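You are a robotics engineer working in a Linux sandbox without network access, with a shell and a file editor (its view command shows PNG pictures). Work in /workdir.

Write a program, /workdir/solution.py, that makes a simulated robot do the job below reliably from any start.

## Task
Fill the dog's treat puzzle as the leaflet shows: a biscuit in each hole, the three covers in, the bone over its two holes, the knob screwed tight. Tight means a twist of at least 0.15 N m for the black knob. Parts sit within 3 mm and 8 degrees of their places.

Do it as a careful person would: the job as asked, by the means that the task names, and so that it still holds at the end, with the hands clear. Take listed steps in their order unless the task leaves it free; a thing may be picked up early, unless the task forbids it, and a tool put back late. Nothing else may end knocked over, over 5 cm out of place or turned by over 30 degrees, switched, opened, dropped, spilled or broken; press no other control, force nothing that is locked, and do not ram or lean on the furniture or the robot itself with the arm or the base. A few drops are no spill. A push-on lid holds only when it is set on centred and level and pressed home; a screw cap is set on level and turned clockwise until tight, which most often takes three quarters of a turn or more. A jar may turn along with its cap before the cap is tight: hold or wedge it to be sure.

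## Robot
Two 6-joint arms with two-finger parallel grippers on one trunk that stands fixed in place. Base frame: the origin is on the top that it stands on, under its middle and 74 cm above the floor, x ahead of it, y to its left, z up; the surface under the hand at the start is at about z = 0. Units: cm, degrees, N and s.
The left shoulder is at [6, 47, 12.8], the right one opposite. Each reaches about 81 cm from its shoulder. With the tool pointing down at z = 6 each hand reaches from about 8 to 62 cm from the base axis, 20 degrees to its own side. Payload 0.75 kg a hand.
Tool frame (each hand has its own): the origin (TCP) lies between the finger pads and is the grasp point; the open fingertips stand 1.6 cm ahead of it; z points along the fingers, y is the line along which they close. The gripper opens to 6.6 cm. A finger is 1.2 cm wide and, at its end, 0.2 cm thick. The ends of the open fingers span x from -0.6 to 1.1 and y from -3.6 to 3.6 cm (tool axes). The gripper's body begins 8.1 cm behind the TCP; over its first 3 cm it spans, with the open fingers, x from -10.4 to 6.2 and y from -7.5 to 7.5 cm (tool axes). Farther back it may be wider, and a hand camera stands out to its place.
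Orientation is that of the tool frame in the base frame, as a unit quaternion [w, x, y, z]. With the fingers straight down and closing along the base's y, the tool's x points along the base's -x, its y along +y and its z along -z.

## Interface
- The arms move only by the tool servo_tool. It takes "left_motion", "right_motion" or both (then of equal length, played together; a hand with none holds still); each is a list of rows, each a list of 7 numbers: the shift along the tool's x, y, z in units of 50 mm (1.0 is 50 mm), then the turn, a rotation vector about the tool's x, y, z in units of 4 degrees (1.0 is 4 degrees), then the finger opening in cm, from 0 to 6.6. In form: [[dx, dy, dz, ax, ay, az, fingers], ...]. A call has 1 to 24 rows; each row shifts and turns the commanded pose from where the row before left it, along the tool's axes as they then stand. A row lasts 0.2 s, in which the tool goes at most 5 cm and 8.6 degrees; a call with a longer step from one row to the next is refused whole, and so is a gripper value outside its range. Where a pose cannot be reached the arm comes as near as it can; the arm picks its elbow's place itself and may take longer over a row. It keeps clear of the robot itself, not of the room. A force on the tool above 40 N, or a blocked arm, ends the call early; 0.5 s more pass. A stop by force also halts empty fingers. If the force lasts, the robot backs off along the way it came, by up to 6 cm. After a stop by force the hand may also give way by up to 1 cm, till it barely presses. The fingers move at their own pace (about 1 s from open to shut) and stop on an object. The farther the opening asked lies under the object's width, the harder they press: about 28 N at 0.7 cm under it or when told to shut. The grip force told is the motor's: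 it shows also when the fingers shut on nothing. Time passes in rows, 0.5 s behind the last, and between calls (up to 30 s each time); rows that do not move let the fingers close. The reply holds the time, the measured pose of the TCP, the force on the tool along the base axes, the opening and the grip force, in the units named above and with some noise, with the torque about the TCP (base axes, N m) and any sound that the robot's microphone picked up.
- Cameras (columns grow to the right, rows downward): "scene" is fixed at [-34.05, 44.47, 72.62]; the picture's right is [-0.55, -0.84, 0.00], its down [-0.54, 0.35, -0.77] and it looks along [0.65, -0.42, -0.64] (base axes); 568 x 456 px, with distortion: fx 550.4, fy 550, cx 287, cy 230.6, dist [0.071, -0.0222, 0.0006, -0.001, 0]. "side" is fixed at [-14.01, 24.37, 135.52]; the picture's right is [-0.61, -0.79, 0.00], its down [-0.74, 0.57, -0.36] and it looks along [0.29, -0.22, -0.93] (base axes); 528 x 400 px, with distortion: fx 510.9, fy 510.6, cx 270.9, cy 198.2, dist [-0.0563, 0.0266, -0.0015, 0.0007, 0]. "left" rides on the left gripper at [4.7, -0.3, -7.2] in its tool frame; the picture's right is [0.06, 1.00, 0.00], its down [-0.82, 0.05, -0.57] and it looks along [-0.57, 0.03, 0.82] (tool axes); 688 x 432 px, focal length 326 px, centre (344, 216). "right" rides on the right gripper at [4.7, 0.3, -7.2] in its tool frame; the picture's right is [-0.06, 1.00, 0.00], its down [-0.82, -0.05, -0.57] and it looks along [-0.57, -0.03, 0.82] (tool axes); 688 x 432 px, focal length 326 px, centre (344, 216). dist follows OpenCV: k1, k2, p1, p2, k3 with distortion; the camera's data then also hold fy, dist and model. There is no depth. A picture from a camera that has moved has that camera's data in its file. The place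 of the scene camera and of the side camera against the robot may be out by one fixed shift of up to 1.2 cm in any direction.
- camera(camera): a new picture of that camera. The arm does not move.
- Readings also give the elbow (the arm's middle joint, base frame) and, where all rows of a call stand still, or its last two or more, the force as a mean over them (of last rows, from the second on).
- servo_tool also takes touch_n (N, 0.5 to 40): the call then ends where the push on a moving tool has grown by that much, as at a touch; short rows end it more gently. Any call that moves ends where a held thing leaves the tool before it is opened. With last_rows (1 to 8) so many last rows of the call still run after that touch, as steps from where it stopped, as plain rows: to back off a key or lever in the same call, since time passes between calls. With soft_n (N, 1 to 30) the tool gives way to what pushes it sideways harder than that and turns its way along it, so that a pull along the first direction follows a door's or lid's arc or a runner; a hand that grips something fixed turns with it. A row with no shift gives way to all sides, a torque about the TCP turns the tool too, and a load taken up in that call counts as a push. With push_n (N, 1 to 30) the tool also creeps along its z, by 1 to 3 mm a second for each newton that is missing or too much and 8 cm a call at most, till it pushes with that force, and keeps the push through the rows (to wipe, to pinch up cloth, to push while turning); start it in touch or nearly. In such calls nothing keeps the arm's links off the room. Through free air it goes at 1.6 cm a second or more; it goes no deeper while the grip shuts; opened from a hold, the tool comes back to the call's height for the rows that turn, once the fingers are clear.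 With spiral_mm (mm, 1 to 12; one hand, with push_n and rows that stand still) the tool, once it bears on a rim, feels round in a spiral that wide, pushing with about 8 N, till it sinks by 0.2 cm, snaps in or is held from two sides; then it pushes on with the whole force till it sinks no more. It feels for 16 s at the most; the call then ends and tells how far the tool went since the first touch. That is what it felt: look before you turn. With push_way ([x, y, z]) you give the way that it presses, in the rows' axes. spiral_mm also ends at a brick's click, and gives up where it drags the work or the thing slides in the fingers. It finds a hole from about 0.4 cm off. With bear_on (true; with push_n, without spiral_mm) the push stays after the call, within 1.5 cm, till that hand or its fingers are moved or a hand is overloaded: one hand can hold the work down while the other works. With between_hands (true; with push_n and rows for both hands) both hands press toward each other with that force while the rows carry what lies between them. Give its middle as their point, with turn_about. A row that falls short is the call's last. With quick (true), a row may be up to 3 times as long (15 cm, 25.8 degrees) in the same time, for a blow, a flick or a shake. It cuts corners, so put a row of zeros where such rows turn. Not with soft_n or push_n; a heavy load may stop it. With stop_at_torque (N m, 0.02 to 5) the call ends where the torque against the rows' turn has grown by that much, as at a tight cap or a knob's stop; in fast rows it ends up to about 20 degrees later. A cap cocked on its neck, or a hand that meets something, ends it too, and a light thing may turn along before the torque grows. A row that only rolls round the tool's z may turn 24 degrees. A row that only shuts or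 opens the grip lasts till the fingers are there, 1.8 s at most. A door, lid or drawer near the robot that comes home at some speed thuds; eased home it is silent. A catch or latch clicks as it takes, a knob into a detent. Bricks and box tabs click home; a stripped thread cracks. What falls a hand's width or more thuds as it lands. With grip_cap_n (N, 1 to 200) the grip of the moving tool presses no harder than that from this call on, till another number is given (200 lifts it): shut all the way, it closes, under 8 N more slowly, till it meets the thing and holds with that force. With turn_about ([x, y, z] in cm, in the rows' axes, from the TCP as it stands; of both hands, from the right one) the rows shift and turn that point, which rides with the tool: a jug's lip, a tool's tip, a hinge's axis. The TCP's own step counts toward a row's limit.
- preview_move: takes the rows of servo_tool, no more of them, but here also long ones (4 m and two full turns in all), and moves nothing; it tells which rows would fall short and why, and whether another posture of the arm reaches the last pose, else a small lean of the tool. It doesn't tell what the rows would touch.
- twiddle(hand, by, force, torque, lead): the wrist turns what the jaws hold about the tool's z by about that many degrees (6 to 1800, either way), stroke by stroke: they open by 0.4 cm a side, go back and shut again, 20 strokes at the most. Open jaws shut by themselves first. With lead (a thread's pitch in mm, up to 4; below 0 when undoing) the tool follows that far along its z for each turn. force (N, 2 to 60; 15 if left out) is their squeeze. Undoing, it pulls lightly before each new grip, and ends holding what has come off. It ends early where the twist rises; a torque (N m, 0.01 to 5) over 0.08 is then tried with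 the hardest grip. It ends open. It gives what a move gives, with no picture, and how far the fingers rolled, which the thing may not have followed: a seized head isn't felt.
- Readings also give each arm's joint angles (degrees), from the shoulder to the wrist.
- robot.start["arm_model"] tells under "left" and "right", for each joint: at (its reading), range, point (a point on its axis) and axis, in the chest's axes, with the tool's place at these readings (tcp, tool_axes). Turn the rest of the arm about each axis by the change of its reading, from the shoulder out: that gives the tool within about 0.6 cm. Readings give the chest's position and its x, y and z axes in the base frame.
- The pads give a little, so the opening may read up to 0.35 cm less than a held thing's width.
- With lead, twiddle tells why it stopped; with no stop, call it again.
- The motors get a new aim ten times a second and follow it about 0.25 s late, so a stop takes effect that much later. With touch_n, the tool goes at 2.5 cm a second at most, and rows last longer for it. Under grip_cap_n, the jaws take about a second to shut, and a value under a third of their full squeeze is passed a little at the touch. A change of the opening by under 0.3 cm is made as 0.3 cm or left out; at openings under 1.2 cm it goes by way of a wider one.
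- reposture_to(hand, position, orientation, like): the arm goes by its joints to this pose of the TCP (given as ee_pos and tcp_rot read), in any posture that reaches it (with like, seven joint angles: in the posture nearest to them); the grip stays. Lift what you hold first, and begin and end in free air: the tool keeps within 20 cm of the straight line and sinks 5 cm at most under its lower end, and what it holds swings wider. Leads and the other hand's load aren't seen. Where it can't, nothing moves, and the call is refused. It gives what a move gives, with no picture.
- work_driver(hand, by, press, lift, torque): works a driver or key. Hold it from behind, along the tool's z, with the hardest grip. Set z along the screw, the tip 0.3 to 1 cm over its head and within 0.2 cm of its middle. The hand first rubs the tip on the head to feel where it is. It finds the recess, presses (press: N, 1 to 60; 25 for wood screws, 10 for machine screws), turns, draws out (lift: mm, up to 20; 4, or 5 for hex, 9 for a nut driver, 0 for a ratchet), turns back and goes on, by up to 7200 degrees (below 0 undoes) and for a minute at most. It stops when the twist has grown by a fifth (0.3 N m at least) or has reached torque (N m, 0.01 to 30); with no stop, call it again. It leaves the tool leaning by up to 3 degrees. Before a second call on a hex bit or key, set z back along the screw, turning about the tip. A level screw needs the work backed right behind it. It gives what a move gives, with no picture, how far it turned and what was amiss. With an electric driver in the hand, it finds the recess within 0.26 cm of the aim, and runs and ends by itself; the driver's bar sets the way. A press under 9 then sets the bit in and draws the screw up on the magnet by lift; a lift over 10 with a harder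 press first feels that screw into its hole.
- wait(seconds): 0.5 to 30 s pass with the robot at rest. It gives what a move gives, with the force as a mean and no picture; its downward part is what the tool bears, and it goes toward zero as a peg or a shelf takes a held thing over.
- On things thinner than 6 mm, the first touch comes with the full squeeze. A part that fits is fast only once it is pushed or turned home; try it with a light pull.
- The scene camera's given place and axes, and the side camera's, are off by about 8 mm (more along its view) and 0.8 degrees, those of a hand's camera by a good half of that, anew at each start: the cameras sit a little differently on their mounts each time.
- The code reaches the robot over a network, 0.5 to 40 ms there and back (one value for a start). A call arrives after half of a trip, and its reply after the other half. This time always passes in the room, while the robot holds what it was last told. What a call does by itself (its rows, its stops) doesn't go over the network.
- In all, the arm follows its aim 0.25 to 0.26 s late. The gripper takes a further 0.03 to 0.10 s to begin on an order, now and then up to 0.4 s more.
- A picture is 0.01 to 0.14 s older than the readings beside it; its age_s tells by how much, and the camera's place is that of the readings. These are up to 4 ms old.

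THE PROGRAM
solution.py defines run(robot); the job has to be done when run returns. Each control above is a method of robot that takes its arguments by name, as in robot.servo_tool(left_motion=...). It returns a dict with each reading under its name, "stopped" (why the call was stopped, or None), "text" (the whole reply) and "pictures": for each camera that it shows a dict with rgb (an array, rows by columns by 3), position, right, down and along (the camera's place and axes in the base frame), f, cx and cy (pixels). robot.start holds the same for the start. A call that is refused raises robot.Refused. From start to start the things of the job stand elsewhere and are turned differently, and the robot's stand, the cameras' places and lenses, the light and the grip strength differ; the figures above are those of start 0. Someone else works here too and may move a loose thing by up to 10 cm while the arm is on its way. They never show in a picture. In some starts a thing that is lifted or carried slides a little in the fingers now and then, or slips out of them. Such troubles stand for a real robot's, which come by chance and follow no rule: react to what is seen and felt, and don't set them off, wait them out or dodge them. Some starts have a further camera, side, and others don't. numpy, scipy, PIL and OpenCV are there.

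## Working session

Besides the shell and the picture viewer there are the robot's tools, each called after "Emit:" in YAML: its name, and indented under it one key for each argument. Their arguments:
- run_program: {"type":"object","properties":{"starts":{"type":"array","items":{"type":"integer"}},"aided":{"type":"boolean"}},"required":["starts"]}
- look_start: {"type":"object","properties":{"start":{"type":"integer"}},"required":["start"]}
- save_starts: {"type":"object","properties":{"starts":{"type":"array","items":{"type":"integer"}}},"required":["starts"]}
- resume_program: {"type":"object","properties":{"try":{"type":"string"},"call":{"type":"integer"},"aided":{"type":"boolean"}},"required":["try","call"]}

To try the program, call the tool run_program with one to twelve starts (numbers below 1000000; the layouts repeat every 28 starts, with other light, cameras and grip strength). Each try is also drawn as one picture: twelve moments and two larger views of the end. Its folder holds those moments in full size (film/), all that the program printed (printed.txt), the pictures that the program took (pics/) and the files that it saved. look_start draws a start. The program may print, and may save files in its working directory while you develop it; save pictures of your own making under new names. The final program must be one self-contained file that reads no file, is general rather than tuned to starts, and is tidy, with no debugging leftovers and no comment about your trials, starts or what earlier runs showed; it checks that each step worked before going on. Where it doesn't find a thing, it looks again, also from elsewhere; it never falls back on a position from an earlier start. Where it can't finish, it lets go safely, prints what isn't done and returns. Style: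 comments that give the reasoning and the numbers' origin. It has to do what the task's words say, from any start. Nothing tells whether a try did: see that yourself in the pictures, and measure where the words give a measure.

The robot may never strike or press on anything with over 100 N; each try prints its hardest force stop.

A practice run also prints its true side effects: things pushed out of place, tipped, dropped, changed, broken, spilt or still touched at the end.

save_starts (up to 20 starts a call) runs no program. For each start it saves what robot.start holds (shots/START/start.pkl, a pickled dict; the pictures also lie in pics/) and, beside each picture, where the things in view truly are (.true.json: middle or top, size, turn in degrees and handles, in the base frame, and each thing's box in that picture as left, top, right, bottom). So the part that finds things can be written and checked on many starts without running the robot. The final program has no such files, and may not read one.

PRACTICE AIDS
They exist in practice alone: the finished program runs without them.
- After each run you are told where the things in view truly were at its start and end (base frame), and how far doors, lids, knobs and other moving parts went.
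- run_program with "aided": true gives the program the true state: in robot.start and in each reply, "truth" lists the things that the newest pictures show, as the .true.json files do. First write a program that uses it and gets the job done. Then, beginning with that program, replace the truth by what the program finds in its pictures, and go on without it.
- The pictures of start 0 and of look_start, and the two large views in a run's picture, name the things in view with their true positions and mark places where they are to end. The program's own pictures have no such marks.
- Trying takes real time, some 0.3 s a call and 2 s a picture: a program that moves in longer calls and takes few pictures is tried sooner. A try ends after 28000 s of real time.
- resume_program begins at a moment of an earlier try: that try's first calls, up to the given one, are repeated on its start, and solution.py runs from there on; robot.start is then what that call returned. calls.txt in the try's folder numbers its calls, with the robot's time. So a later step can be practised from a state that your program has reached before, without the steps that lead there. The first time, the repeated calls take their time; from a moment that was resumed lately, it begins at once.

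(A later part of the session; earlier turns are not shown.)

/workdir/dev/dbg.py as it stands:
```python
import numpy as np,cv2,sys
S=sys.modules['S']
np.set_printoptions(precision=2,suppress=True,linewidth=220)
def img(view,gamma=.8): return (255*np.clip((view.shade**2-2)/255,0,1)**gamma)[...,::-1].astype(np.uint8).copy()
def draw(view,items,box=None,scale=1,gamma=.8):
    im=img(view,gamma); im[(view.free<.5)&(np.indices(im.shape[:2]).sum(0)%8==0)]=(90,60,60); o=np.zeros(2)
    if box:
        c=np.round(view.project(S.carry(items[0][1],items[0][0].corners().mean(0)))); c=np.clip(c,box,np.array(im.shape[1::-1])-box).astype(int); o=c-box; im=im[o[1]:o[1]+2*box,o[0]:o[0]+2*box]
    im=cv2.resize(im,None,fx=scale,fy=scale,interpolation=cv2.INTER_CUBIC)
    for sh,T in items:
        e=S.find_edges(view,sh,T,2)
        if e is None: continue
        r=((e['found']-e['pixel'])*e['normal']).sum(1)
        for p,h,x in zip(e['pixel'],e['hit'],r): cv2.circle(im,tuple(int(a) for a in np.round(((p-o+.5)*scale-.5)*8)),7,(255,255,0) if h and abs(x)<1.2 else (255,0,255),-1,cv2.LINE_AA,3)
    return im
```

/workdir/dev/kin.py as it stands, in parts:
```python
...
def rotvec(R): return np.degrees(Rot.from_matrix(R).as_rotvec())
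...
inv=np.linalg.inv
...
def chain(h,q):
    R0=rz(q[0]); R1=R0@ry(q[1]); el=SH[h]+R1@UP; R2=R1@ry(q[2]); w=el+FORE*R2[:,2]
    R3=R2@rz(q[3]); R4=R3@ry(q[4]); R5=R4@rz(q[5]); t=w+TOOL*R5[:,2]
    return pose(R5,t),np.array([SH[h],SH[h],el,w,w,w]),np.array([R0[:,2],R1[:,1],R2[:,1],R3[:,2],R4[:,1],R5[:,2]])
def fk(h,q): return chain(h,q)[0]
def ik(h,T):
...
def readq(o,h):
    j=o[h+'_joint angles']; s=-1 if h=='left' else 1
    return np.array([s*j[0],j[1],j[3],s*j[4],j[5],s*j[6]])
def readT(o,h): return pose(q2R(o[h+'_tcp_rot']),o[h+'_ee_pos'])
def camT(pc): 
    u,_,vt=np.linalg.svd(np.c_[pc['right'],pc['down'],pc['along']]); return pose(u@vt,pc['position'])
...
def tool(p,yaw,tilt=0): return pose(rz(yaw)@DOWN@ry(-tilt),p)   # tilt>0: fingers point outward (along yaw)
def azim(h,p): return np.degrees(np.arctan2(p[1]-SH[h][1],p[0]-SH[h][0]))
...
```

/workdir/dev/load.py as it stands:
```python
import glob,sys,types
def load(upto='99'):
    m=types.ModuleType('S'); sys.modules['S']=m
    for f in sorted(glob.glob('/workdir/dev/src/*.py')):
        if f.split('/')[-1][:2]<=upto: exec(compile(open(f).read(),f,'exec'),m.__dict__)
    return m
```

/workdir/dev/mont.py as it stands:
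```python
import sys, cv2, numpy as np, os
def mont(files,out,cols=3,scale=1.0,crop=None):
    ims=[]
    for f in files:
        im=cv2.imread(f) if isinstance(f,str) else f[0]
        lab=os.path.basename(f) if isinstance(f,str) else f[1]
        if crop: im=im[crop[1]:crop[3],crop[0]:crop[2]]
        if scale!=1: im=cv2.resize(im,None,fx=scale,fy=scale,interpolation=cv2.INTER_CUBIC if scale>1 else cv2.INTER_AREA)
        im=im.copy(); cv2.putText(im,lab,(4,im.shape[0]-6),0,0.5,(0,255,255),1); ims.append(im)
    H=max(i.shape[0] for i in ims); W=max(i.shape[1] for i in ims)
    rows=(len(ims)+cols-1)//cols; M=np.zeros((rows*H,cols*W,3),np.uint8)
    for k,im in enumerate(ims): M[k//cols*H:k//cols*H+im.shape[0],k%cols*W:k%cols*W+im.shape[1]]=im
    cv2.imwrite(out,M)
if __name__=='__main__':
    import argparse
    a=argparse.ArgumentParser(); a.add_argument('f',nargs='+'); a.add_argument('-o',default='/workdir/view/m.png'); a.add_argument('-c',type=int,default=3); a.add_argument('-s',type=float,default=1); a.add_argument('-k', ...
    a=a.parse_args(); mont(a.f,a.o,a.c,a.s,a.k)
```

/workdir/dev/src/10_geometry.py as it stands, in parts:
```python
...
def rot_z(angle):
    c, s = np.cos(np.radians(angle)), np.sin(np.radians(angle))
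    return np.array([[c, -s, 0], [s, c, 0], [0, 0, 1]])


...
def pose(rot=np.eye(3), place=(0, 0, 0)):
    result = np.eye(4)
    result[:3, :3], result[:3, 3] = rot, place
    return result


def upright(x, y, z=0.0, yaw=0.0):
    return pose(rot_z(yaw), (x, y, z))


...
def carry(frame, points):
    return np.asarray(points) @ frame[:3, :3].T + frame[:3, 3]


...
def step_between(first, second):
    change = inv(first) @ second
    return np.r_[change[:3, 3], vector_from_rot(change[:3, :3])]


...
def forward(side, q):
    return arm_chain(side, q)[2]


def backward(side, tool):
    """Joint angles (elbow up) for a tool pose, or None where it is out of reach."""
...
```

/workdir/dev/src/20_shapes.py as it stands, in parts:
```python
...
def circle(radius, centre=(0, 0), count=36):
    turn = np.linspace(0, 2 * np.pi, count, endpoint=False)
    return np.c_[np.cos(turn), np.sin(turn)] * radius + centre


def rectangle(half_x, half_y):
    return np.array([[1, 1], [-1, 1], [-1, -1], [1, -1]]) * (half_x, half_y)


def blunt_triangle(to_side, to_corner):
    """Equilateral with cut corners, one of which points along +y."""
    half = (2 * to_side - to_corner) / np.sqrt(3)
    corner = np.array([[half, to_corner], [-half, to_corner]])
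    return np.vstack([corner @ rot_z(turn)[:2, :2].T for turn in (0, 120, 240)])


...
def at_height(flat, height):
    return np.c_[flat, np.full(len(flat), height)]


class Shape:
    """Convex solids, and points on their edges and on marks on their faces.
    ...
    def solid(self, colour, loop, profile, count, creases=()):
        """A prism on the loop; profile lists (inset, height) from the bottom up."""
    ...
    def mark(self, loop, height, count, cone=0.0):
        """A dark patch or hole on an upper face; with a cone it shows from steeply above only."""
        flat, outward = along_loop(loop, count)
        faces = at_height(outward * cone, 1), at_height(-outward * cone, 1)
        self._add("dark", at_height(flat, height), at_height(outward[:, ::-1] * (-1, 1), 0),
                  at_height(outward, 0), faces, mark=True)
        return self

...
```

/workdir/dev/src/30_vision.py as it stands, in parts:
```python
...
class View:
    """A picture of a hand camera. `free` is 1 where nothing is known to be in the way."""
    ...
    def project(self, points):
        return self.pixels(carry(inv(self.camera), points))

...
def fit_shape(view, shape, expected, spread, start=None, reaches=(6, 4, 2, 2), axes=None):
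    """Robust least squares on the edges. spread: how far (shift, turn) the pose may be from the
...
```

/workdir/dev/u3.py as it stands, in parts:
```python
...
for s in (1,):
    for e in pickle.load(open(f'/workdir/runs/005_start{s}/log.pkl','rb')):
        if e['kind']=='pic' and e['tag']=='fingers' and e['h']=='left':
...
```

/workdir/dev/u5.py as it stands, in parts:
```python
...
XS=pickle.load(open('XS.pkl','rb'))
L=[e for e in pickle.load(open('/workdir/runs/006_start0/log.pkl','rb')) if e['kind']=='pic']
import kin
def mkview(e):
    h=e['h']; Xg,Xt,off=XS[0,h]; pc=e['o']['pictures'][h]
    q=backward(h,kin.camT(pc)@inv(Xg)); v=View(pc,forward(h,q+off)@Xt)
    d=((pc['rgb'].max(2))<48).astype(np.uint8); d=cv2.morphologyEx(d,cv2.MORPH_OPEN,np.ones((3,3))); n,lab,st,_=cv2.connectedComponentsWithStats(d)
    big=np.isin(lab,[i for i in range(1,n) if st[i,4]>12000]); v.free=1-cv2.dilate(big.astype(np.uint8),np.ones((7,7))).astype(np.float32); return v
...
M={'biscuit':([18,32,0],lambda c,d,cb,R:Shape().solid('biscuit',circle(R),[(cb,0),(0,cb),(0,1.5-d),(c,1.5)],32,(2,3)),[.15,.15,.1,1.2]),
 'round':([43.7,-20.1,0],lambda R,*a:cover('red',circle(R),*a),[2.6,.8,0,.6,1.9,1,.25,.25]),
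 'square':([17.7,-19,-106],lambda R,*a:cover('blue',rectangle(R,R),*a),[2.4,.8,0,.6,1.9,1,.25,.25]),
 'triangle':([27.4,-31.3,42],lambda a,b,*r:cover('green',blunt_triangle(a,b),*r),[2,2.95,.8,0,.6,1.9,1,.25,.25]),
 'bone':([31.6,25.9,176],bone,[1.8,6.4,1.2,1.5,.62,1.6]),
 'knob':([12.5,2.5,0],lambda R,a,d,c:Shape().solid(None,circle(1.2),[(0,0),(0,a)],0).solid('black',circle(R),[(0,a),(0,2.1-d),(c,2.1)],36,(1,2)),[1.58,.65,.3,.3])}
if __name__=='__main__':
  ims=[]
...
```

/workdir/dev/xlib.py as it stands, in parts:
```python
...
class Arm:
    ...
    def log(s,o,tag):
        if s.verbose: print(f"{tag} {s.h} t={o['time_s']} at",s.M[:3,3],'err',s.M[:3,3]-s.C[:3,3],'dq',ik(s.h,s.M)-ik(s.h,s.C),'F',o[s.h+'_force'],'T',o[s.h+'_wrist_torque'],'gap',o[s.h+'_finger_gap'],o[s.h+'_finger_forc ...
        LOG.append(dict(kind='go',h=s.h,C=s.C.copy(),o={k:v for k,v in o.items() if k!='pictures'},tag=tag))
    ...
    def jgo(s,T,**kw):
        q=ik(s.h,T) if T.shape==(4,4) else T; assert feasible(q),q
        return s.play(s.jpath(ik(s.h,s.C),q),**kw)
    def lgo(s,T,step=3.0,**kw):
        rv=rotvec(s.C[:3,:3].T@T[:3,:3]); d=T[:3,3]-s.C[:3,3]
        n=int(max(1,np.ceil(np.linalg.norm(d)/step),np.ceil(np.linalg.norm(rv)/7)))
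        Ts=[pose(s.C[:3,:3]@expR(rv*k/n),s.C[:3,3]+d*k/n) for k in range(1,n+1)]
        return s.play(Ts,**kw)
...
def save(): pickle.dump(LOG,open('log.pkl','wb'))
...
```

View /workdir/view/m1.png

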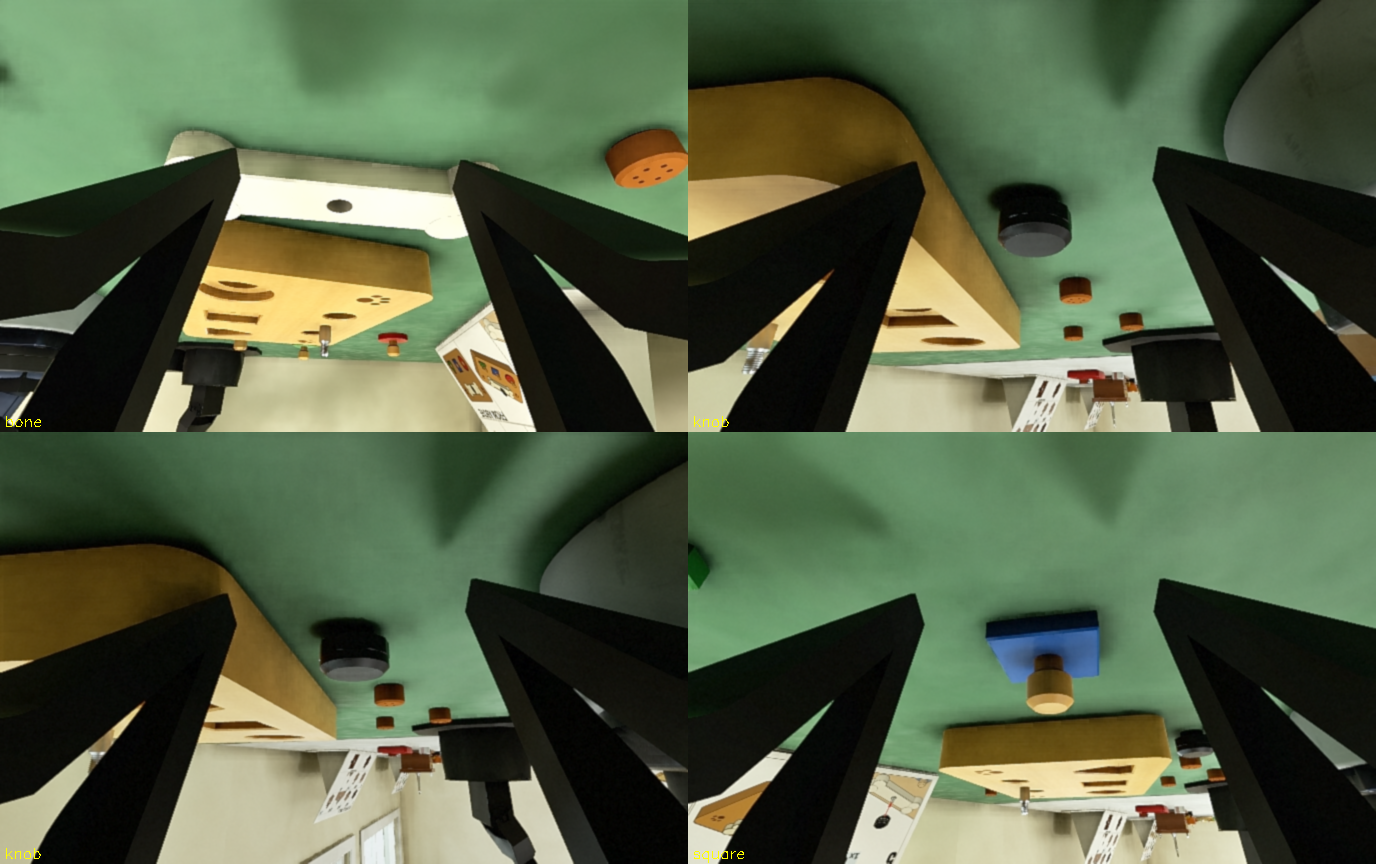

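```bash
cd /workdir/dev; cat > u8.py <<'E'
from u5 import *
def board(H=3.2,ch=.0,hz=.15):
    cor=np.vstack([circle(1.8,count=24)[np.arange(6*k,6*k+7)%24]+c for k,c in enumerate(rectangle(12.7,7.7))])
    s=Shape().solid('wood',cor,[(0,-H),(0,0)],130,(1,))
    for x in (-4.8,4.8): s.mark(circle(1.5,(x,5)),-hz,28)
    for loop,c in ((circle(2.7),(-9.2,-4.2)),(rectangle(2.5,2.5),(0,-4.2)),(blunt_triangle(2.1,3.05),(9.2,-4.8))):
        s.mark(loop+c,-hz,32).mark(circle(1.5,c),-.8,24,cone=1.0)
    for sg in (-1,1):
        R=rot_z(-20*sg)[:2,:2]
        s.mark((circle(1)*(.68,.62))@R.T+(11.2*sg,4.95),0,12)
        for t in ((.42,1.47),(-.42,1.47),(1.07,.81),(-1.07,.81)): s.mark((circle(1)*(.28,.37)+t)@R.T+(11.2*sg,4.95),0,6)
    return s
if __name__=='__main__':
  B=board(); out={}; stud=[]
  SH={k:M[k][1](*x) for k,x in dict(biscuit=[.13,.19,.13,1.2],round=[2.6,.8,0,.6,1.95,1.05,.3,.3],square=[2.4,.8,0,.6,1.95,1.05,.3,.3],triangle=[2,2.95,.8,0,.6,1.95,1.05,.3,.3],bone=[1.8,6.4,1.2,1.5,.63,1.6]).items()}
  for s in (0,1,2,10):
    for e in pickle.load(open(f'/workdir/runs/005_start{s}/log.pkl','rb')):
        if e['kind']!='pic' or e['tag']!='board': continue
        h=e['h']; Xg,Xt,off=XS[s,h]; pc=e['o']['pictures'][h]; v=View(pc,forward(h,backward(h,kin.camT(pc)@inv(Xg))+off)@Xt)
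        d=((pc['rgb'].max(2))<48).astype(np.uint8); d=cv2.morphologyEx(d,cv2.MORPH_OPEN,np.ones((3,3))); n,lab,st,_=cv2.connectedComponentsWithStats(d)
        big=np.isin(lab,[i for i in range(1,n) if st[i,4]>12000]); v.free=1-cv2.dilate(big.astype(np.uint8),np.ones((7,7))).astype(np.float32)
        t=[t for t in e['o']['truth'] if 'board' in t['name']][0]; T0=upright(*t['centre'][:2],3.2,t['yaw'])
        f=fit_shape(v,B,T0,[2,2,2,3,3,3],reaches=(10,6,4,2,2))
        if f.score<.7: print('low',f.score); continue
        v.camera=T0@inv(f.pose)@v.camera
        for t in e['o']['truth']:
            k=[k for k in SH if k in t['name'].replace('round dog','')]
            if not k: continue
            P=upright(*t['centre'][:2],0,t['yaw']); g=fit_shape(v,SH[k[0]],P,[.05,.05,2,.05,.05,1],reaches=(6,4,2,2))
            if g.score>.75 and g.count>35: out.setdefault(k[0],[]).append(g.pose[2,3])
        stud.append((v,T0))
  for k,z in out.items(): print(k,len(z),np.median(z).round(3),np.std(z).round(2))
  pickle.dump([(v.shade,v.camera,T0,v.focal,v.centre) for v,T0 in sorted(stud,key=lambda a:norm(a[0].camera[:3,3]-carry(a[1],[0,5,0])))[:10]],open('/tmp/stud.pkl','wb'))
  ims=[]
  for v,T0 in sorted(stud,key=lambda a:norm(a[0].camera[:3,3]-carry(a[1],[0,5,0])))[:10]:
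    c=np.round(v.project(carry(T0,[0,5,1.6]))).astype(int); im=cv2.copyMakeBorder(img(v),99,99,99,99,0)[c[1]+49:c[1]+149,c[0]+49:c[0]+149]; im=cv2.resize(im,None,fx=3,fy=3,interpolation=cv2.INTER_CUBIC)
    for r,z in ((.55,0),(.55,1.3),(.3,3.0)):
        for p in v.project(carry(T0,at_height(circle(r,(0,5),20),z))): cv2.circle(im,tuple(int(a) for a in np.round(((p-c+50.5)*3-.5)*8)),7,(255,255,0),-1,cv2.LINE_AA,3)
    ims.append((im,''))
  mont(ims,'/workdir/view/m1.png',5)
E
OMP_NUM_THREADS=1 python u8.py 2>&1 | tail -20
```

```text
low 0.09523809523809523
low 0.2717948717948718
biscuit 119 -0.328 0.04
round 53 -0.313 0.05
square 45 -0.299 0.06
triangle 13 -0.585 0.19
bone 2 -0.485 0.07
Traceback (most recent call last):
  File "/workdir/dev/u8.py", line 36, in <module>
    c=np.round(v.project(carry(T0,[0,5,1.6]))).astype(int); im=cv2.copyMakeBorder(img(v),99,99,99,99,0)[c[1]+49:c[1]+149,c[0]+49:c[0]+149]; im=cv2.resize(im,None,fx=3,fy=3,interpolation=cv2.INTER_CUBIC)
                                                                                                                                               ~~~~~~~~~~^^^^^^^^^^^^^^^^^^^^^^^^^^^^^^^^^^^^^^^^^^^^^^^^^
cv2.error: OpenCV(4.12.0) /io/opencv/modules/imgproc/src/resize.cpp:4208: error: (-215:Assertion failed) !ssize.empty() in function 'resize'
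```

```bash
cd /workdir/dev; cat > u9.py <<'E'
from u8 import *
B=board(); ims=[]
for e in L:
    if e['tag']!='stud': continue
    v=mkview(e); T0=upright(26.9,5.9,3.2,-104); f=fit_shape(v,B,T0,[2,2,.3,.3,.3,3],reaches=(12,10,6,4,2,2)); T=f.pose; print(f.score,step_between(T0,T))
    c=np.round(v.project(carry(T,[0,5,1.6]))).astype(int); im=cv2.copyMakeBorder(img(v),99,99,99,99,0)[c[1]+39:c[1]+159,c[0]+39:c[0]+159]; im=cv2.resize(im,None,fx=3,fy=3,interpolation=cv2.INTER_CUBIC)
    for r,z in ((.55,0),(.55,1.3),(.4,1.45),(.4,2.75),(.28,2.9)):
        for p in v.project(carry(T,at_height(circle(r,(0,5),24),z))): cv2.circle(im,tuple(int(a) for a in np.round(((p-c+60.5)*3-.5)*8)),7,(255,255,0) if r>.5 else (255,0,255),-1,cv2.LINE_AA,3)
    ims.append((im,''))
mont(ims[1:],'/workdir/view/m1.png',4)
E
OMP_NUM_THREADS=1 python u9.py 2>&1 | tail -20
```

```text
1.0 [-0.28  0.14 -0.03  0.02  0.04 -0.68]
1.0 [-0.37 -0.34 -0.04  0.01  0.03 -0.67]
0.9532710280373832 [-0.41 -0.4  -0.05  0.02  0.1  -0.63]
1.0 [-0.44 -0.36  0.01 -0.13 -0.   -0.72]
0.98989898989899 [-0.42 -0.36 -0.   -0.11  0.05 -0.75]
```

View /workdir/view/m1.png

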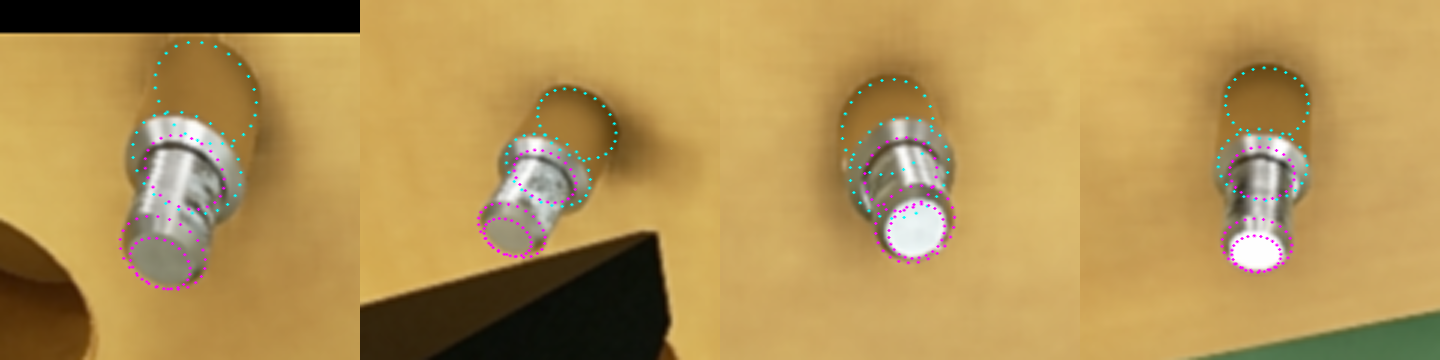

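```bash
cd /workdir/dev
cat > u10.py <<'E'
from kin import *
import pickle
def grav(h,q):
    T,P,A=chain(h,q); g=np.array([0,0,-9.81e-2])
    ms=[(0.8,(P[1]+P[2])/2,1),(0.7,(P[2]+P[3])/2,2),(0.15,P[3]+4*T[:3,2],4),(0.65,P[3]+10*T[:3,2]-1.0*T[:3,0],5)]
    return np.array([sum(np.cross(c-P[j],m*g)@A[j] for m,c,k in ms if k>=j) for j in range(6)]) 
for run in ['005_start%d'%s for s in (0,1,2,10,13,15)]+['006_start0']:
    L=[e for e in pickle.load(open(f'/workdir/runs/{run}/log.pkl','rb')) if e['kind']=='go']
    for h in ('left','right'):
        E=[e for e in L if e['h']==h]; R=[]
        for a,b in zip(E,E[1:]):
            q0,q1,c=ik(h,readT(a['o'],h)),ik(h,readT(b['o'],h)),ik(h,b['C'])
            if q0 is None or q1 is None or c is None or c[2]<25: continue
            R.append((c-q1,q1-q0,grav(h,q1)))
        lag,dq,g=map(np.array,zip(*R)); s=''
        for j in range(6):
            m=abs(dq[:,j])>1.5
            if m.sum()<4: s+=' |'; continue
            A=np.c_[np.ones(m.sum()),np.sign(dq[m,j]),(g[m,j]-g[m,j].mean())*(j in(1,2))]; x=np.linalg.lstsq(A,lag[m,j],rcond=None)[0]
            s+=' | %5.2f±%.2f'%(x[0],x[1])+(' g%5.2f'%x[2] if j in(1,2) else '')+' (%.2f)'%np.std(A@x-lag[m,j])
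        print(run[4:].replace('start',''),h[0],s)
E=[e for e in L if e['tag'] in('tri','creep')]; q0=ik('left',E[0]['C'])
for e in E[5::3]: print(e['tag'],(ik('left',e['C'])-q0)[0].round(2),ik('left',readT(e['o'],'left'))-q0)
print(L[0]['o']['left_tcp_rot'],[e for e in pickle.load(open(f'/workdir/runs/{run}/log.pkl','rb')) if e['kind']=='pic'][0]['o']['text'][:600])
E
python u10.py
```

```text
0 l  |  0.02±0.19 (0.14) | -0.16±0.72 g-0.16 (0.22) |  0.04±0.46 g-2.40 (0.49) | -0.11±0.20 (0.18) | -0.12±0.15 (0.31) |  0.04±0.39 (0.24)
0 r  | -0.10±0.20 (0.19) | -0.53±0.65 g-0.31 (0.33) |  0.51±0.33 g-4.19 (0.82) |  0.28±0.12 (0.12) | -0.41±0.07 (0.51) | -0.04±0.26 (0.23)
1 l  |  0.03±0.19 (0.15) | -0.29±0.63 g-0.17 (0.11) | -0.03±0.44 g-0.31 (0.19) | -0.35±0.15 (0.15) | -0.14±0.08 (0.19) | -0.11±0.39 (0.26)
1 r  | -0.09±0.19 (0.20) | -0.20±0.71 g-0.21 (0.18) | -0.14±0.43 g-1.69 (0.31) |  0.54±0.18 (0.20) |  0.03±0.16 (0.25) | -0.23±0.34 (0.21)
2 l  |  0.01±0.05 (0.24) | -0.48±0.77 g-0.30 (0.75) |  0.46±0.23 g-4.22 (1.38) | -0.21±0.10 (0.22) | -0.21±-0.04 (0.81) |  0.06±0.20 (0.24)
2 r  | -0.17±0.21 (0.15) | -0.46±0.68 g-0.27 (0.23) |  0.30±0.45 g-2.62 (0.47) |  0.54±0.14 (0.11) | -0.22±0.20 (0.35) | -0.21±0.34 (0.21)
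10 l  |  0.07±0.16 (0.25) | -0.41±0.75 g-0.21 (0.40) |  0.39±0.31 g-3.99 (0.77) | -0.45±0.13 (0.10) | -0.18±0.13 (0.47) | -0.04±0.40 (0.24)
10 r  | -0.09±0.13 (0.26) | -0.19±0.74 g-0.40 (0.28) |  0.13±0.16 g-4.60 (0.52) |  0.36±0.10 (0.18) | -0.19±0.11 (0.36) | -0.07±0.28 (0.33)
13 l  |  0.01±0.11 (0.28) |  0.29±0.81 g-0.18 (0.30) | -0.64±0.51 g 0.31 (0.57) | -0.24±0.19 (0.20) |  0.27±0.15 (0.34) |  0.09±0.34 (0.34)
13 r  | -0.11±0.22 (0.15) | -0.42±0.68 g-0.24 (0.19) | -0.11±0.39 g-0.50 (0.34) |  0.58±0.14 (0.17) | -0.08±0.11 (0.27) | -0.11±0.36 (0.17)
15 l  |  0.10±0.23 (0.17) | -0.17±0.69 g-0.23 (0.22) | -0.09±0.42 g-0.17 (0.29) | -0.54±0.09 (0.18) |  0.04±0.16 (0.23) |  0.27±0.34 (0.29)
15 r  |  0.05±0.11 (0.18) | -0.22±0.69 g-0.17 (0.23) | -0.19±0.47 g-0.99 (0.42) |  0.20±0.08 (0.15) | -0.05±0.19 (0.28) |  0.11±0.23 (0.19)
0 l  |  0.05±0.30 (0.23) |  0.29±0.39 g-0.11 (0.32) | -0.14±0.70 g-0.01 (0.38) |  0.14±0.01 (0.26) | -0.25±0.23 (0.24) |  0.04±0.44 (0.24)
0 r  | -0.02±0.22 (0.35) |  0.10±0.48 g-0.12 (0.30) | -0.31±0.50 g-0.27 (0.28) |  1.65±-0.65 (0.57) |  0.27±0.09 (0.30) | -0.55±-0.23 (0.74)
creep 0.0 [-0.24 -0.39 -0.34  0.09  0.12 -0.16]
tri 0.3 [-0.04 -0.28  0.06  0.47  0.09 -0.01]
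tri 0.6 [0.27 0.26 0.2  0.72 0.61 0.43]
tri 0.7 [0.46 0.51 0.36 0.9  0.82 0.59]
tri 0.4 [0.49 0.52 0.39 0.7  0.66 0.64]
tri 0.1 [0.45 0.52 0.23 0.16 0.13 0.1 ]
tri -0.2 [ 0.08  0.51 -0.04  0.03 -0.05 -0.15]
tri -0.5 [-0.21  0.41 -0.19 -0.2  -0.33 -0.51]
tri -0.8 [-0.6   0.23 -0.6  -0.46 -0.44 -0.71]
tri -1.1 [-0.99 -0.2  -0.88 -0.79 -0.72 -1.16]
tri -1.4 [-1.14 -0.65 -1.03 -1.15 -1.54 -1.17]
tri -1.5 [-1.27 -0.66 -1.28 -1.14 -1.29 -1.4 ]
tri -1.2 [-1.25 -0.75 -1.19 -1.   -1.07 -1.3 ]
tri -0.9 [-1.17 -0.65 -1.13 -0.85 -0.61 -1.24]
tri -0.6 [-0.92 -0.73 -0.98 -0.36 -0.37 -0.94]
tri -0.3 [-0.68 -0.76 -0.68 -0.25 -0.17 -0.57]
tri 0.0 [-0.38 -0.63 -0.44 -0.03 -0.02 -0.29]
tri 0.3 [ 0.   -0.05 -0.45  0.26  0.51  0.06]
tri 0.6 [ 0.41  0.23 -0.18  0.57  1.06  0.53]
tri 0.7 [ 0.52  0.59 -0.09  0.74  1.23  0.52]
tri 0.4 [ 0.51  0.57 -0.01  0.59  1.21  0.63]
tri 0.1 [ 0.33  0.56 -0.09  0.51  0.74  0.46]
tri -0.2 [ 0.1   0.56 -0.22 -0.09  0.27  0.2 ]
tri -0.5 [-0.18  0.5  -0.77 -0.42  0.3  -0.2 ]
tri -0.8 [-0.52  0.14 -0.98 -0.56 -0.02 -0.68]
creep -0.8 [-0.58 -0.02 -1.   -0.54 -0.1  -0.84]
creep -0.8 [-0.55 -0.08 -1.13 -0.69 -0.12 -0.64]
[0.001, -0.003, 1.0, -0.007] taken
```

```bash
cd /workdir/dev; cat > u11.py <<'E'
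from kin import *
import pickle
XS=pickle.load(open('XS.pkl','rb'))
L=pickle.load(open(f'/workdir/runs/006_start0/log.pkl','rb'))
G=[e for e in L if e['kind']=='go']
d=np.array([ik(e['h'],readT(e['o'],e['h']))-readq(e['o'],e['h']) for e in G]); print('ik-joints',d.mean(0),d.std(0))
d=np.array([np.r_[readT(e['o'],e['h'])[:3,3]-fk(e['h'],readq(e['o'],e['h']))[:3,3],rotvec(readT(e['o'],e['h'])[:3,:3].T@fk(e['h'],readq(e['o'],e['h']))[:3,:3])] for e in G]); print('pose-fk',d.mean(0).round(3),d.std(0).round(3))
np.set_printoptions(precision=3)
for h in ('left','right'):
  P=[e for e in L if e['kind']=='pic' and e['h']==h]
  X=[inv(fk(h,readq(e['last'],h)))@camT(e['o']['pictures'][h]) for e in P]; d=np.array([np.r_[x[:3,3],rotvec(x[:3,:3]@X[0][:3,:3].T)] for x in X]); print(d.mean(0),d.std(0))
print({k:v for k,v in P[0]['o']['pictures'][h].items() if k!='rgb'})
E=[e for e in G if e['tag'] in('tri','creep')]; q0=ik('left',E[0]['C'])
np.set_printoptions(precision=2)
for e in E[0:6]+E[7:50:3]: print(e['tag'],(ik('left',e['C'])-q0)[0].round(2),readq(e['o'],'left')-q0,e['o']['left_ee_pos'])
E
python u11.py
```

```text
ik-joints [-0.    0.    0.   -0.   -0.05 -0.03] [0.04 0.05 0.07 0.07 0.07 0.1 ]
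pose-fk [ 0.01 -0.01 -0.    0.    0.05  0.03] [0.03 0.02 0.03 0.05 0.06 0.07]
[ 4.806 -0.239 -7.193  0.003  0.032 -0.088] [0.052 0.053 0.022 0.034 0.046 0.044]
[ 4.805  0.304 -7.115 -0.049  0.014 -0.004] [0.026 0.034 0.028 0.039 0.034 0.034]
{'position': array([ 23.61, -34.02,  14.62]), 'right': array([-0.57 ,  0.821, -0.01 ]), 'down': array([0.661, 0.466, 0.588]), 'along': array([ 0.487,  0.329, -0.809]), 'f': 326.4, 'cx': 344.0, 'cy': 216.0, 'age_s': 0.023}
creep 0.0 [-0.24 -0.44 -0.53  0.1   0.17 -0.1 ] [29.9, 5.77, 14.65]
creep 0.0 [-0.24 -0.44 -0.53  0.1   0.27 -0.1 ] [29.9, 5.79, 14.62]
creep 0.0 [-0.24 -0.44 -0.43  0.1   0.27 -0.1 ] [29.91, 5.82, 14.59]
creep 0.0 [-0.24 -0.44 -0.43  0.1   0.27 -0.1 ] [29.92, 5.83, 14.56]
creep 0.0 [-0.24 -0.44 -0.43  0.1   0.27 -0.1 ] [29.92, 5.84, 14.54]
creep 0.0 [-0.24 -0.34 -0.43  0.1   0.27 -0.1 ] [29.9, 5.84, 14.5]
tri 0.2 [-0.14 -0.24 -0.33  0.2   0.27 -0.  ] [30.0, 5.93, 14.37]
tri 0.5 [0.26 0.16 0.17 0.6  0.67 0.5 ] [30.23, 6.43, 13.81]
tri 0.8 [0.46 0.26 0.37 0.8  0.57 0.7 ] [30.41, 6.63, 13.57]
tri 0.5 [0.46 0.56 0.37 0.7  0.67 0.7 ] [30.38, 6.62, 13.37]
tri 0.2 [0.46 0.56 0.27 0.6  0.57 0.2 ] [30.38, 6.54, 13.42]
tri -0.1 [ 0.16  0.56 -0.03  0.1  -0.33 -0.1 ] [30.23, 6.0, 13.55]
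tri -0.4 [-0.24  0.46 -0.23 -0.1  -0.13 -0.4 ] [29.9, 5.78, 13.73]
tri -0.7 [-0.54  0.26 -0.43 -0.3  -0.43 -0.6 ] [29.67, 5.42, 13.98]
tri -1.0 [-0.74  0.06 -0.73 -0.7  -0.63 -0.9 ] [29.5, 5.08, 14.36]
tri -1.3 [-1.04 -0.24 -1.03 -0.9  -0.73 -1.2 ] [29.31, 4.8, 14.78]
tri -1.6 [-1.24 -0.64 -1.23 -1.2  -1.13 -1.3 ] [29.19, 4.5, 15.21]
tri -1.3 [-1.24 -0.74 -1.33 -1.2  -1.23 -1.3 ] [29.2, 4.44, 15.28]
tri -1.0 [-1.24 -0.74 -1.03 -0.8  -1.13 -1.3 ] [29.26, 4.63, 15.15]
tri -0.7 [-0.94 -0.74 -1.03 -0.7  -0.43 -0.9 ] [29.36, 5.0, 15.14]
tri -0.4 [-0.84 -0.74 -0.73 -0.3   0.07 -0.7 ] [29.47, 5.37, 15.0]
```

```bash
cd /workdir; cat > solution.py <<'E'
import sys
sys.path.insert(0,'/workdir/dev')
from xlib import *
def run(robot):
    sys.stdout=open('out.txt','w')
    A={h:Arm(robot,h) for h in ('left','right')}
    park={h:tool([26,s*42,24],0) for h,s in (('left',1),('right',-1))}
    for h in A: A[h].jgo(park[h])
    a=A['left']; h='left'
    T=tool([30,10,14],azim(h,[30,10])); q=ik(h,T); a.jgo(q-2); a.jgo(q,still=20)
    for j in (0,1,2,4):
        for d in [.1]*14+[-.1]*24+[.1]*10:
            q=q.copy(); q[j]+=d; a.jgo(q,tag='j%d'%j)
    for k in range(6):
        for s in (1,-1):
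            for i in range(5):
                T=T.copy(); T[2,3]-=s*(.4 if k%2 else .2); a.lgo(T,tag='z',still=k//2)
    save()
E
```

```text
(no output)
```

Emit:
run_program:
  starts: [1]
  aided: true

```text
start 1: the program ran to its end; ended at 213 s after 256 calls; force stops 0; side effects: none; picture: runs/007_start1/film.png
truly, at the start (base frame, cm): treat puzzle board middle [20.2, 2.6, 3.2], turned -96.0 degrees; round dog biscuit middle [29.5, 30.2, 0.8], turned 17.0 degrees; round dog biscuit middle [28.6, 39.9, 0.8], turned 0.0 degrees; round dog biscuit middle [18.4, 42.2, 0.8], turned 154.0 degrees; round dog biscuit middle [16.8, 28.7, 0.8], turned 98.0 degrees; round dog biscuit middle [32.6, 45.5, 0.8], turned -79.0 degrees; round cover middle [42.8, -15.6, 1.7], turned -157.0 degrees; square cover middle [27.7, -22.0, 1.7], turned 19.0 degrees; triangle cover middle [21.7, -34.0, 1.7], turned -177.0 degrees; wooden bone middle [57.6, 33.1, 0.8], turned 169.0 degrees; black knob middle [37.0, 9.3, 1.1], turned 130.0 degrees; leaflet middle [61.3, -0.2, 13.3], turned -96.0 degrees
truly, at the end (base frame, cm): treat puzzle board middle [20.2, 2.6, 3.2], turned -96.0 degrees; round dog biscuit middle [29.5, 30.2, 0.8], turned 17.0 degrees; round dog biscuit middle [28.6, 39.9, 0.8], turned 0.0 degrees; round dog biscuit middle [18.4, 42.2, 0.8], turned 154.0 degrees; round dog biscuit middle [16.8, 28.7, 0.8], turned 98.0 degrees; round dog biscuit middle [32.6, 45.5, 0.8], turned -79.0 degrees; round cover middle [42.8, -15.6, 1.7], turned -157.0 degrees; square cover middle [27.7, -22.0, 1.7], turned 19.0 degrees; triangle cover middle [21.7, -34.0, 1.7], turned -177.0 degrees; wooden bone middle [57.6, 33.1, 0.8],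 turned 169.0 degrees; black knob middle [37.0, 9.3, 1.1], turned 130.0 degrees; leaflet middle [61.3, -0.2, 13.3], turned -96.0 degrees
```

```bash
cd /workdir/dev; cat > plot.py <<'E'
import numpy as np,cv2
COL=[(255,0,0),(0,150,0),(0,0,255),(200,150,0),(200,0,200),(0,150,200),(0,0,0),(120,120,120)]
def panel(Y,title='',w=1400,h=190,lim=None):
    Y=np.array(Y,float).reshape(len(Y),-1); im=np.full((h,w,3),255,np.uint8); lo,hi=lim or (np.nanmin(Y),np.nanmax(Y)); f=lambda y:int(h-8-(y-lo)/(hi-lo+1e-9)*(h-16))
    st=10**np.floor(np.log10((hi-lo)/2+1e-9)); st*=(5 if (hi-lo)/st>12 else 1)
    for y in np.arange(np.ceil(lo/st)*st,hi,st): cv2.line(im,(0,f(y)),(w,f(y)),(225,225,225)); cv2.putText(im,'%g'%round(y,4),(0,f(y)),0,.35,(0,0,0))
    for k in range(Y.shape[1]):
        P=np.array([(30+i*(w-35)/max(1,len(Y)-1),f(y)) for i,y in enumerate(Y[:,k])]).astype(np.int32); cv2.polylines(im,[P],False,COL[k%8],1,cv2.LINE_AA)
        for p in P: cv2.circle(im,tuple(int(a) for a in p),1,COL[k%8],-1)
    cv2.putText(im,title,(40,14),0,.45,(0,0,0)); return im
def save(P,f='/workdir/view/m1.png'): cv2.imwrite(f,np.vstack(P))
E
cat > u12.py <<'E'
from kin import *
import pickle,plot
L=pickle.load(open(f'/workdir/runs/007_start1/log.pkl','rb'))[3:]
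C=np.array([ik('left',e['C']) for e in L]); Q=np.array([readq(e['o'],'left') for e in L]); q0=C[0].copy()
P=[plot.panel(np.c_[C[:,j],Q[:,j]]-q0[j],'joint %d'%j,h=140,lim=(-1.6,2.2)) for j in range(6)]
P.append(plot.panel(np.array([readT(e['o'],'left')[:3,3]-e['C'][:3,3] for e in L]),'pos err'))
plot.save(P)
E
python u12.py
```

```text
(no output)
```

View /workdir/view/m1.png

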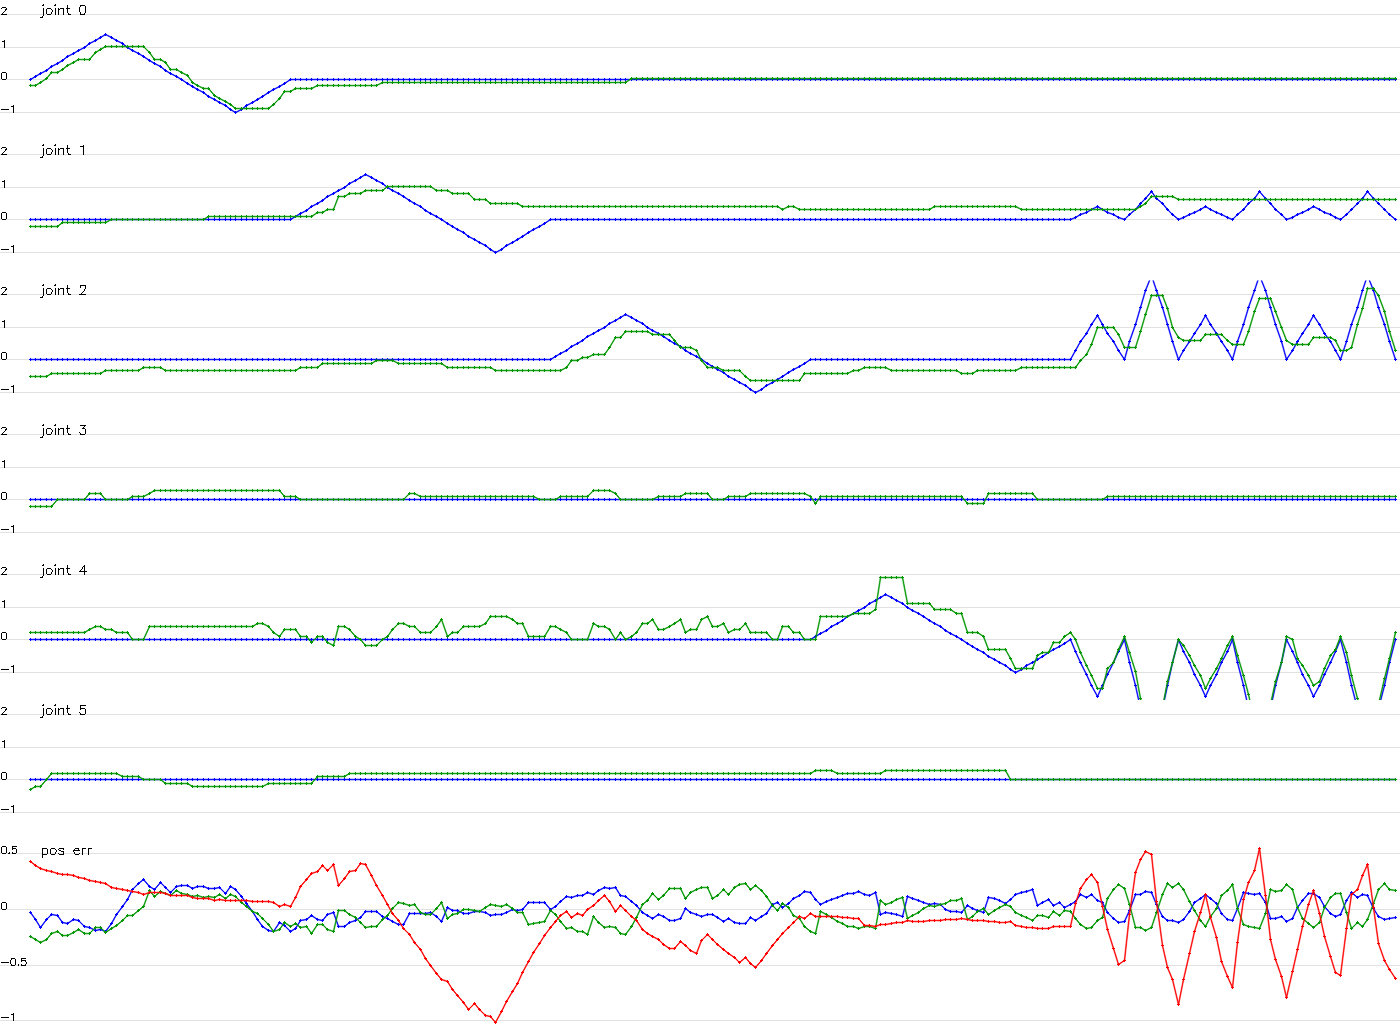

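```bash
cd /workdir/dev; cat > u13.py <<'E'
from kin import *
import pickle,plot
L=pickle.load(open(f'/workdir/runs/007_start1/log.pkl','rb'))[3:]
C=np.array([ik('left',e['C']) for e in L]); Q=np.array([readq(e['o'],'left') for e in L]); q0=C[0].copy()
tau=[]
for e,q in zip(L,Q):
    T,P,A=chain('left',q); F=np.array(e['o']['left_force']); M=np.array(e['o']['left_wrist_torque'])
    tau.append([(np.cross((T[:3,3]-P[j])/100,F)+M)@A[j] for j in range(6)])
tau=np.array(tau); P=[]
for j in range(6):
    lag=C[:,j]-Q[:,j]; k=np.polyfit(lag,tau[:,j],1); print(j,k,np.std(np.polyval(k,lag)-tau[:,j]),tau[:,j].std())
    P.append(plot.panel(np.c_[lag,-tau[:,j]*[1,1,1,3,3,3][j]],'joint %d lag, -tau'%j,h=150))
plot.save(P)
print(np.diff([e['o']['time_s'] for e in L])[::8]); print(L[100]['o']['text'])
E
python u13.py
```

```text
0 [-0.76 -0.01] 0.2280103017704406 0.2475489825844666
1 [-1.51 -0.43] 0.696664200916806 0.8744064574982069
2 [-3.78  0.87] 1.0305452795358463 1.477025452010098
3 [-0.36 -0.08] 0.10893918232393375 0.11496534379760094
4 [-1.24 -0.32] 0.7242672800998913 0.7678517477775877
5 [ 0.04 -0.01] 0.04188193702980923 0.04220966685164348
[0.8 0.7 0.7 0.8 0.7 0.7 0.8 0.7 0.8 0.7 0.7 0.8 0.7 0.8 0.7 0.7 0.8 0.7 0.8 0.8 0.7 0.7 0.7 0.8 0.8 0.7 0.8 1.  0.9 1.1 1.2 1.1]
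time_s: 87.9
left_ee_pos: [30.01, 9.99, 13.72]
left_tcp_rot: [-0.002, 0.479, 0.878, 0.002]
left_force: [3.7, -5.7, 1.9]
left_wrist_torque: [0.05, 0.11, -0.02]
left_finger_gap: 6.61
left_finger_force: 0.1
left_joint angles: [57.1, 17.8, 0.0, 83.5, -0.1, 79.1, -0.2]
left_elbow: [14.11, 34.51, 39.51]
right_ee_pos: [25.88, -42.1, 23.86]
right_tcp_rot: [0.0, 0.001, 1.0, 0.007]
right_force: [0.4, 0.6, 0.8]
right_wrist_torque: [-0.03, 0.01, -0.01]
right_finger_gap: 6.61
right_finger_force: 0.1
right_joint angles: [13.1, -29.4, 0.0, 115.6, 0.8, 93.6, 13.2]
right_elbow: [-3.29, -49.2, 41.9]
left joints allow a turn about the tool's z of: [170.0, -170.0]
chest position: [-0.0, 0.01, 12.8]
chest axes: [[1.0, 0.0, 0.0], [0.0, 1.0, 0.0], [0.0, 0.0, 1.0]]
```

View /workdir/view/m1.png

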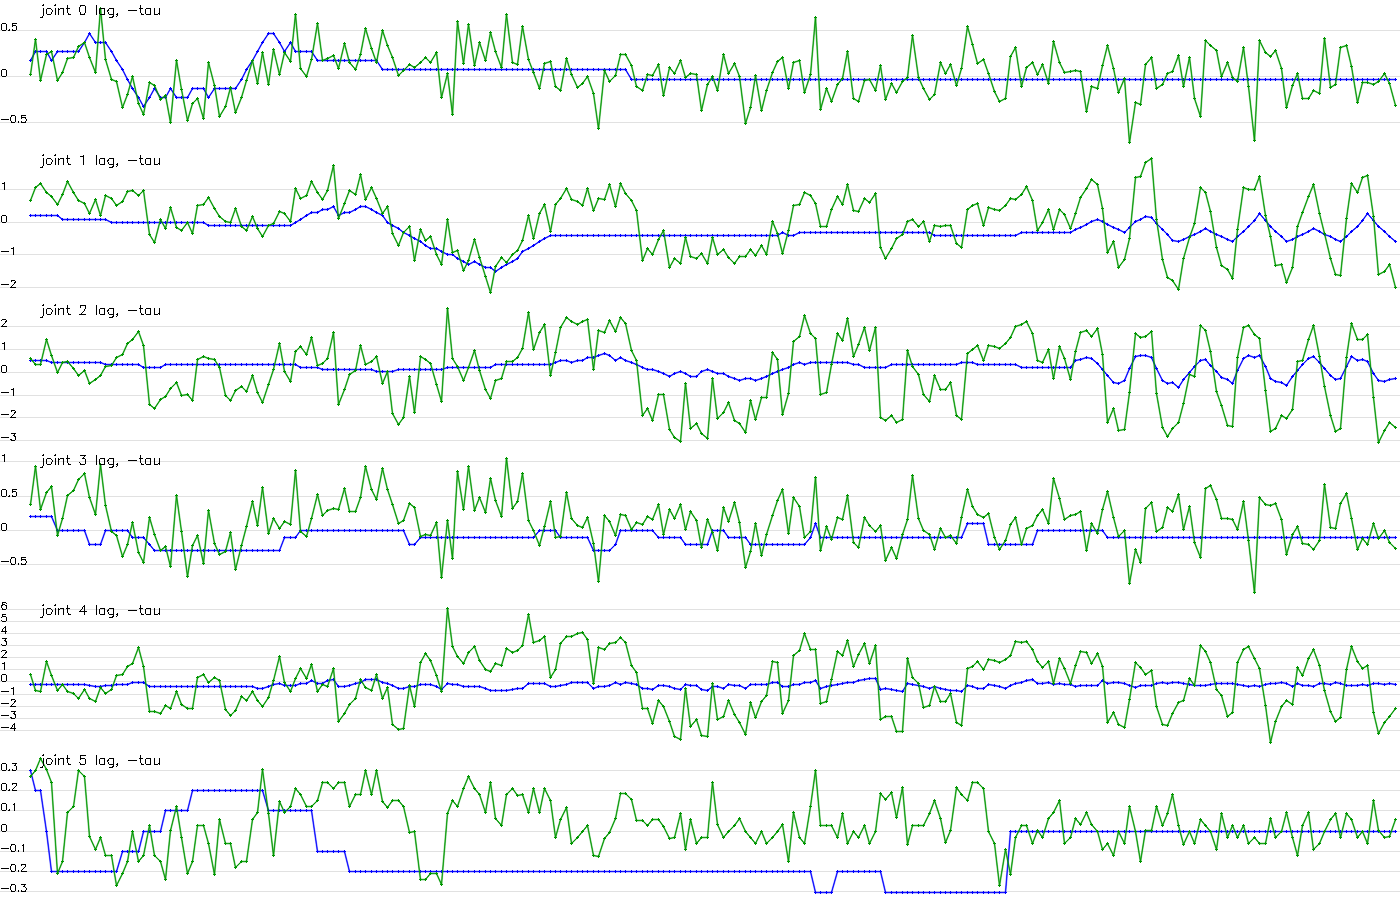

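```bash
cd /workdir; cat > solution.py <<'E'
import sys
sys.path.insert(0,'/workdir/dev')
from xlib import *
def run(robot):
    sys.stdout=open('out.txt','w')
    A={h:Arm(robot,h) for h in ('left','right')}
    park={h:tool([26,s*42,24],0) for h,s in (('left',1),('right',-1))}
    for h in A: A[h].jgo(park[h])
    a=A['left']; h='left'
    T=tool([30,10,14],azim(h,[30,10])); q=ik(h,T); a.jgo(q-2); a.jgo(q,still=20)
    for j in (0,2):
      for s in (.03,.07,.15,.25,.4,.7,1.2):
        for d in [s]*8+[-s]*8:
            q=q.copy(); q[j]+=d; a.jgo(q,tag='j%d'%j)
    for s in (.1,.3):
        for d in [s]*10+[-s]*10:
            q=q.copy(); q[2]+=d; a.jgo(q,tag='j%d'%j,still=3)
    save()
E
cat > dev/u12.py <<'E'
from kin import *
import pickle,plot,sys
L=pickle.load(open(f'/workdir/runs/008_start1/log.pkl','rb'))[3:]
C=np.array([ik('left',e['C']) for e in L]); Q=np.array([readq(e['o'],'left') for e in L]); q0=C[0].copy()
P=[plot.panel(np.c_[np.r_[0,np.diff(C[:,j])],Q[:,j]-C[:,j]],'joint %d step, err'%j,h=140,lim=(-1.3,1.3)) for j in (0,1,2,3,4,5)]
plot.save(P)
E
```

```text
(no output)
```

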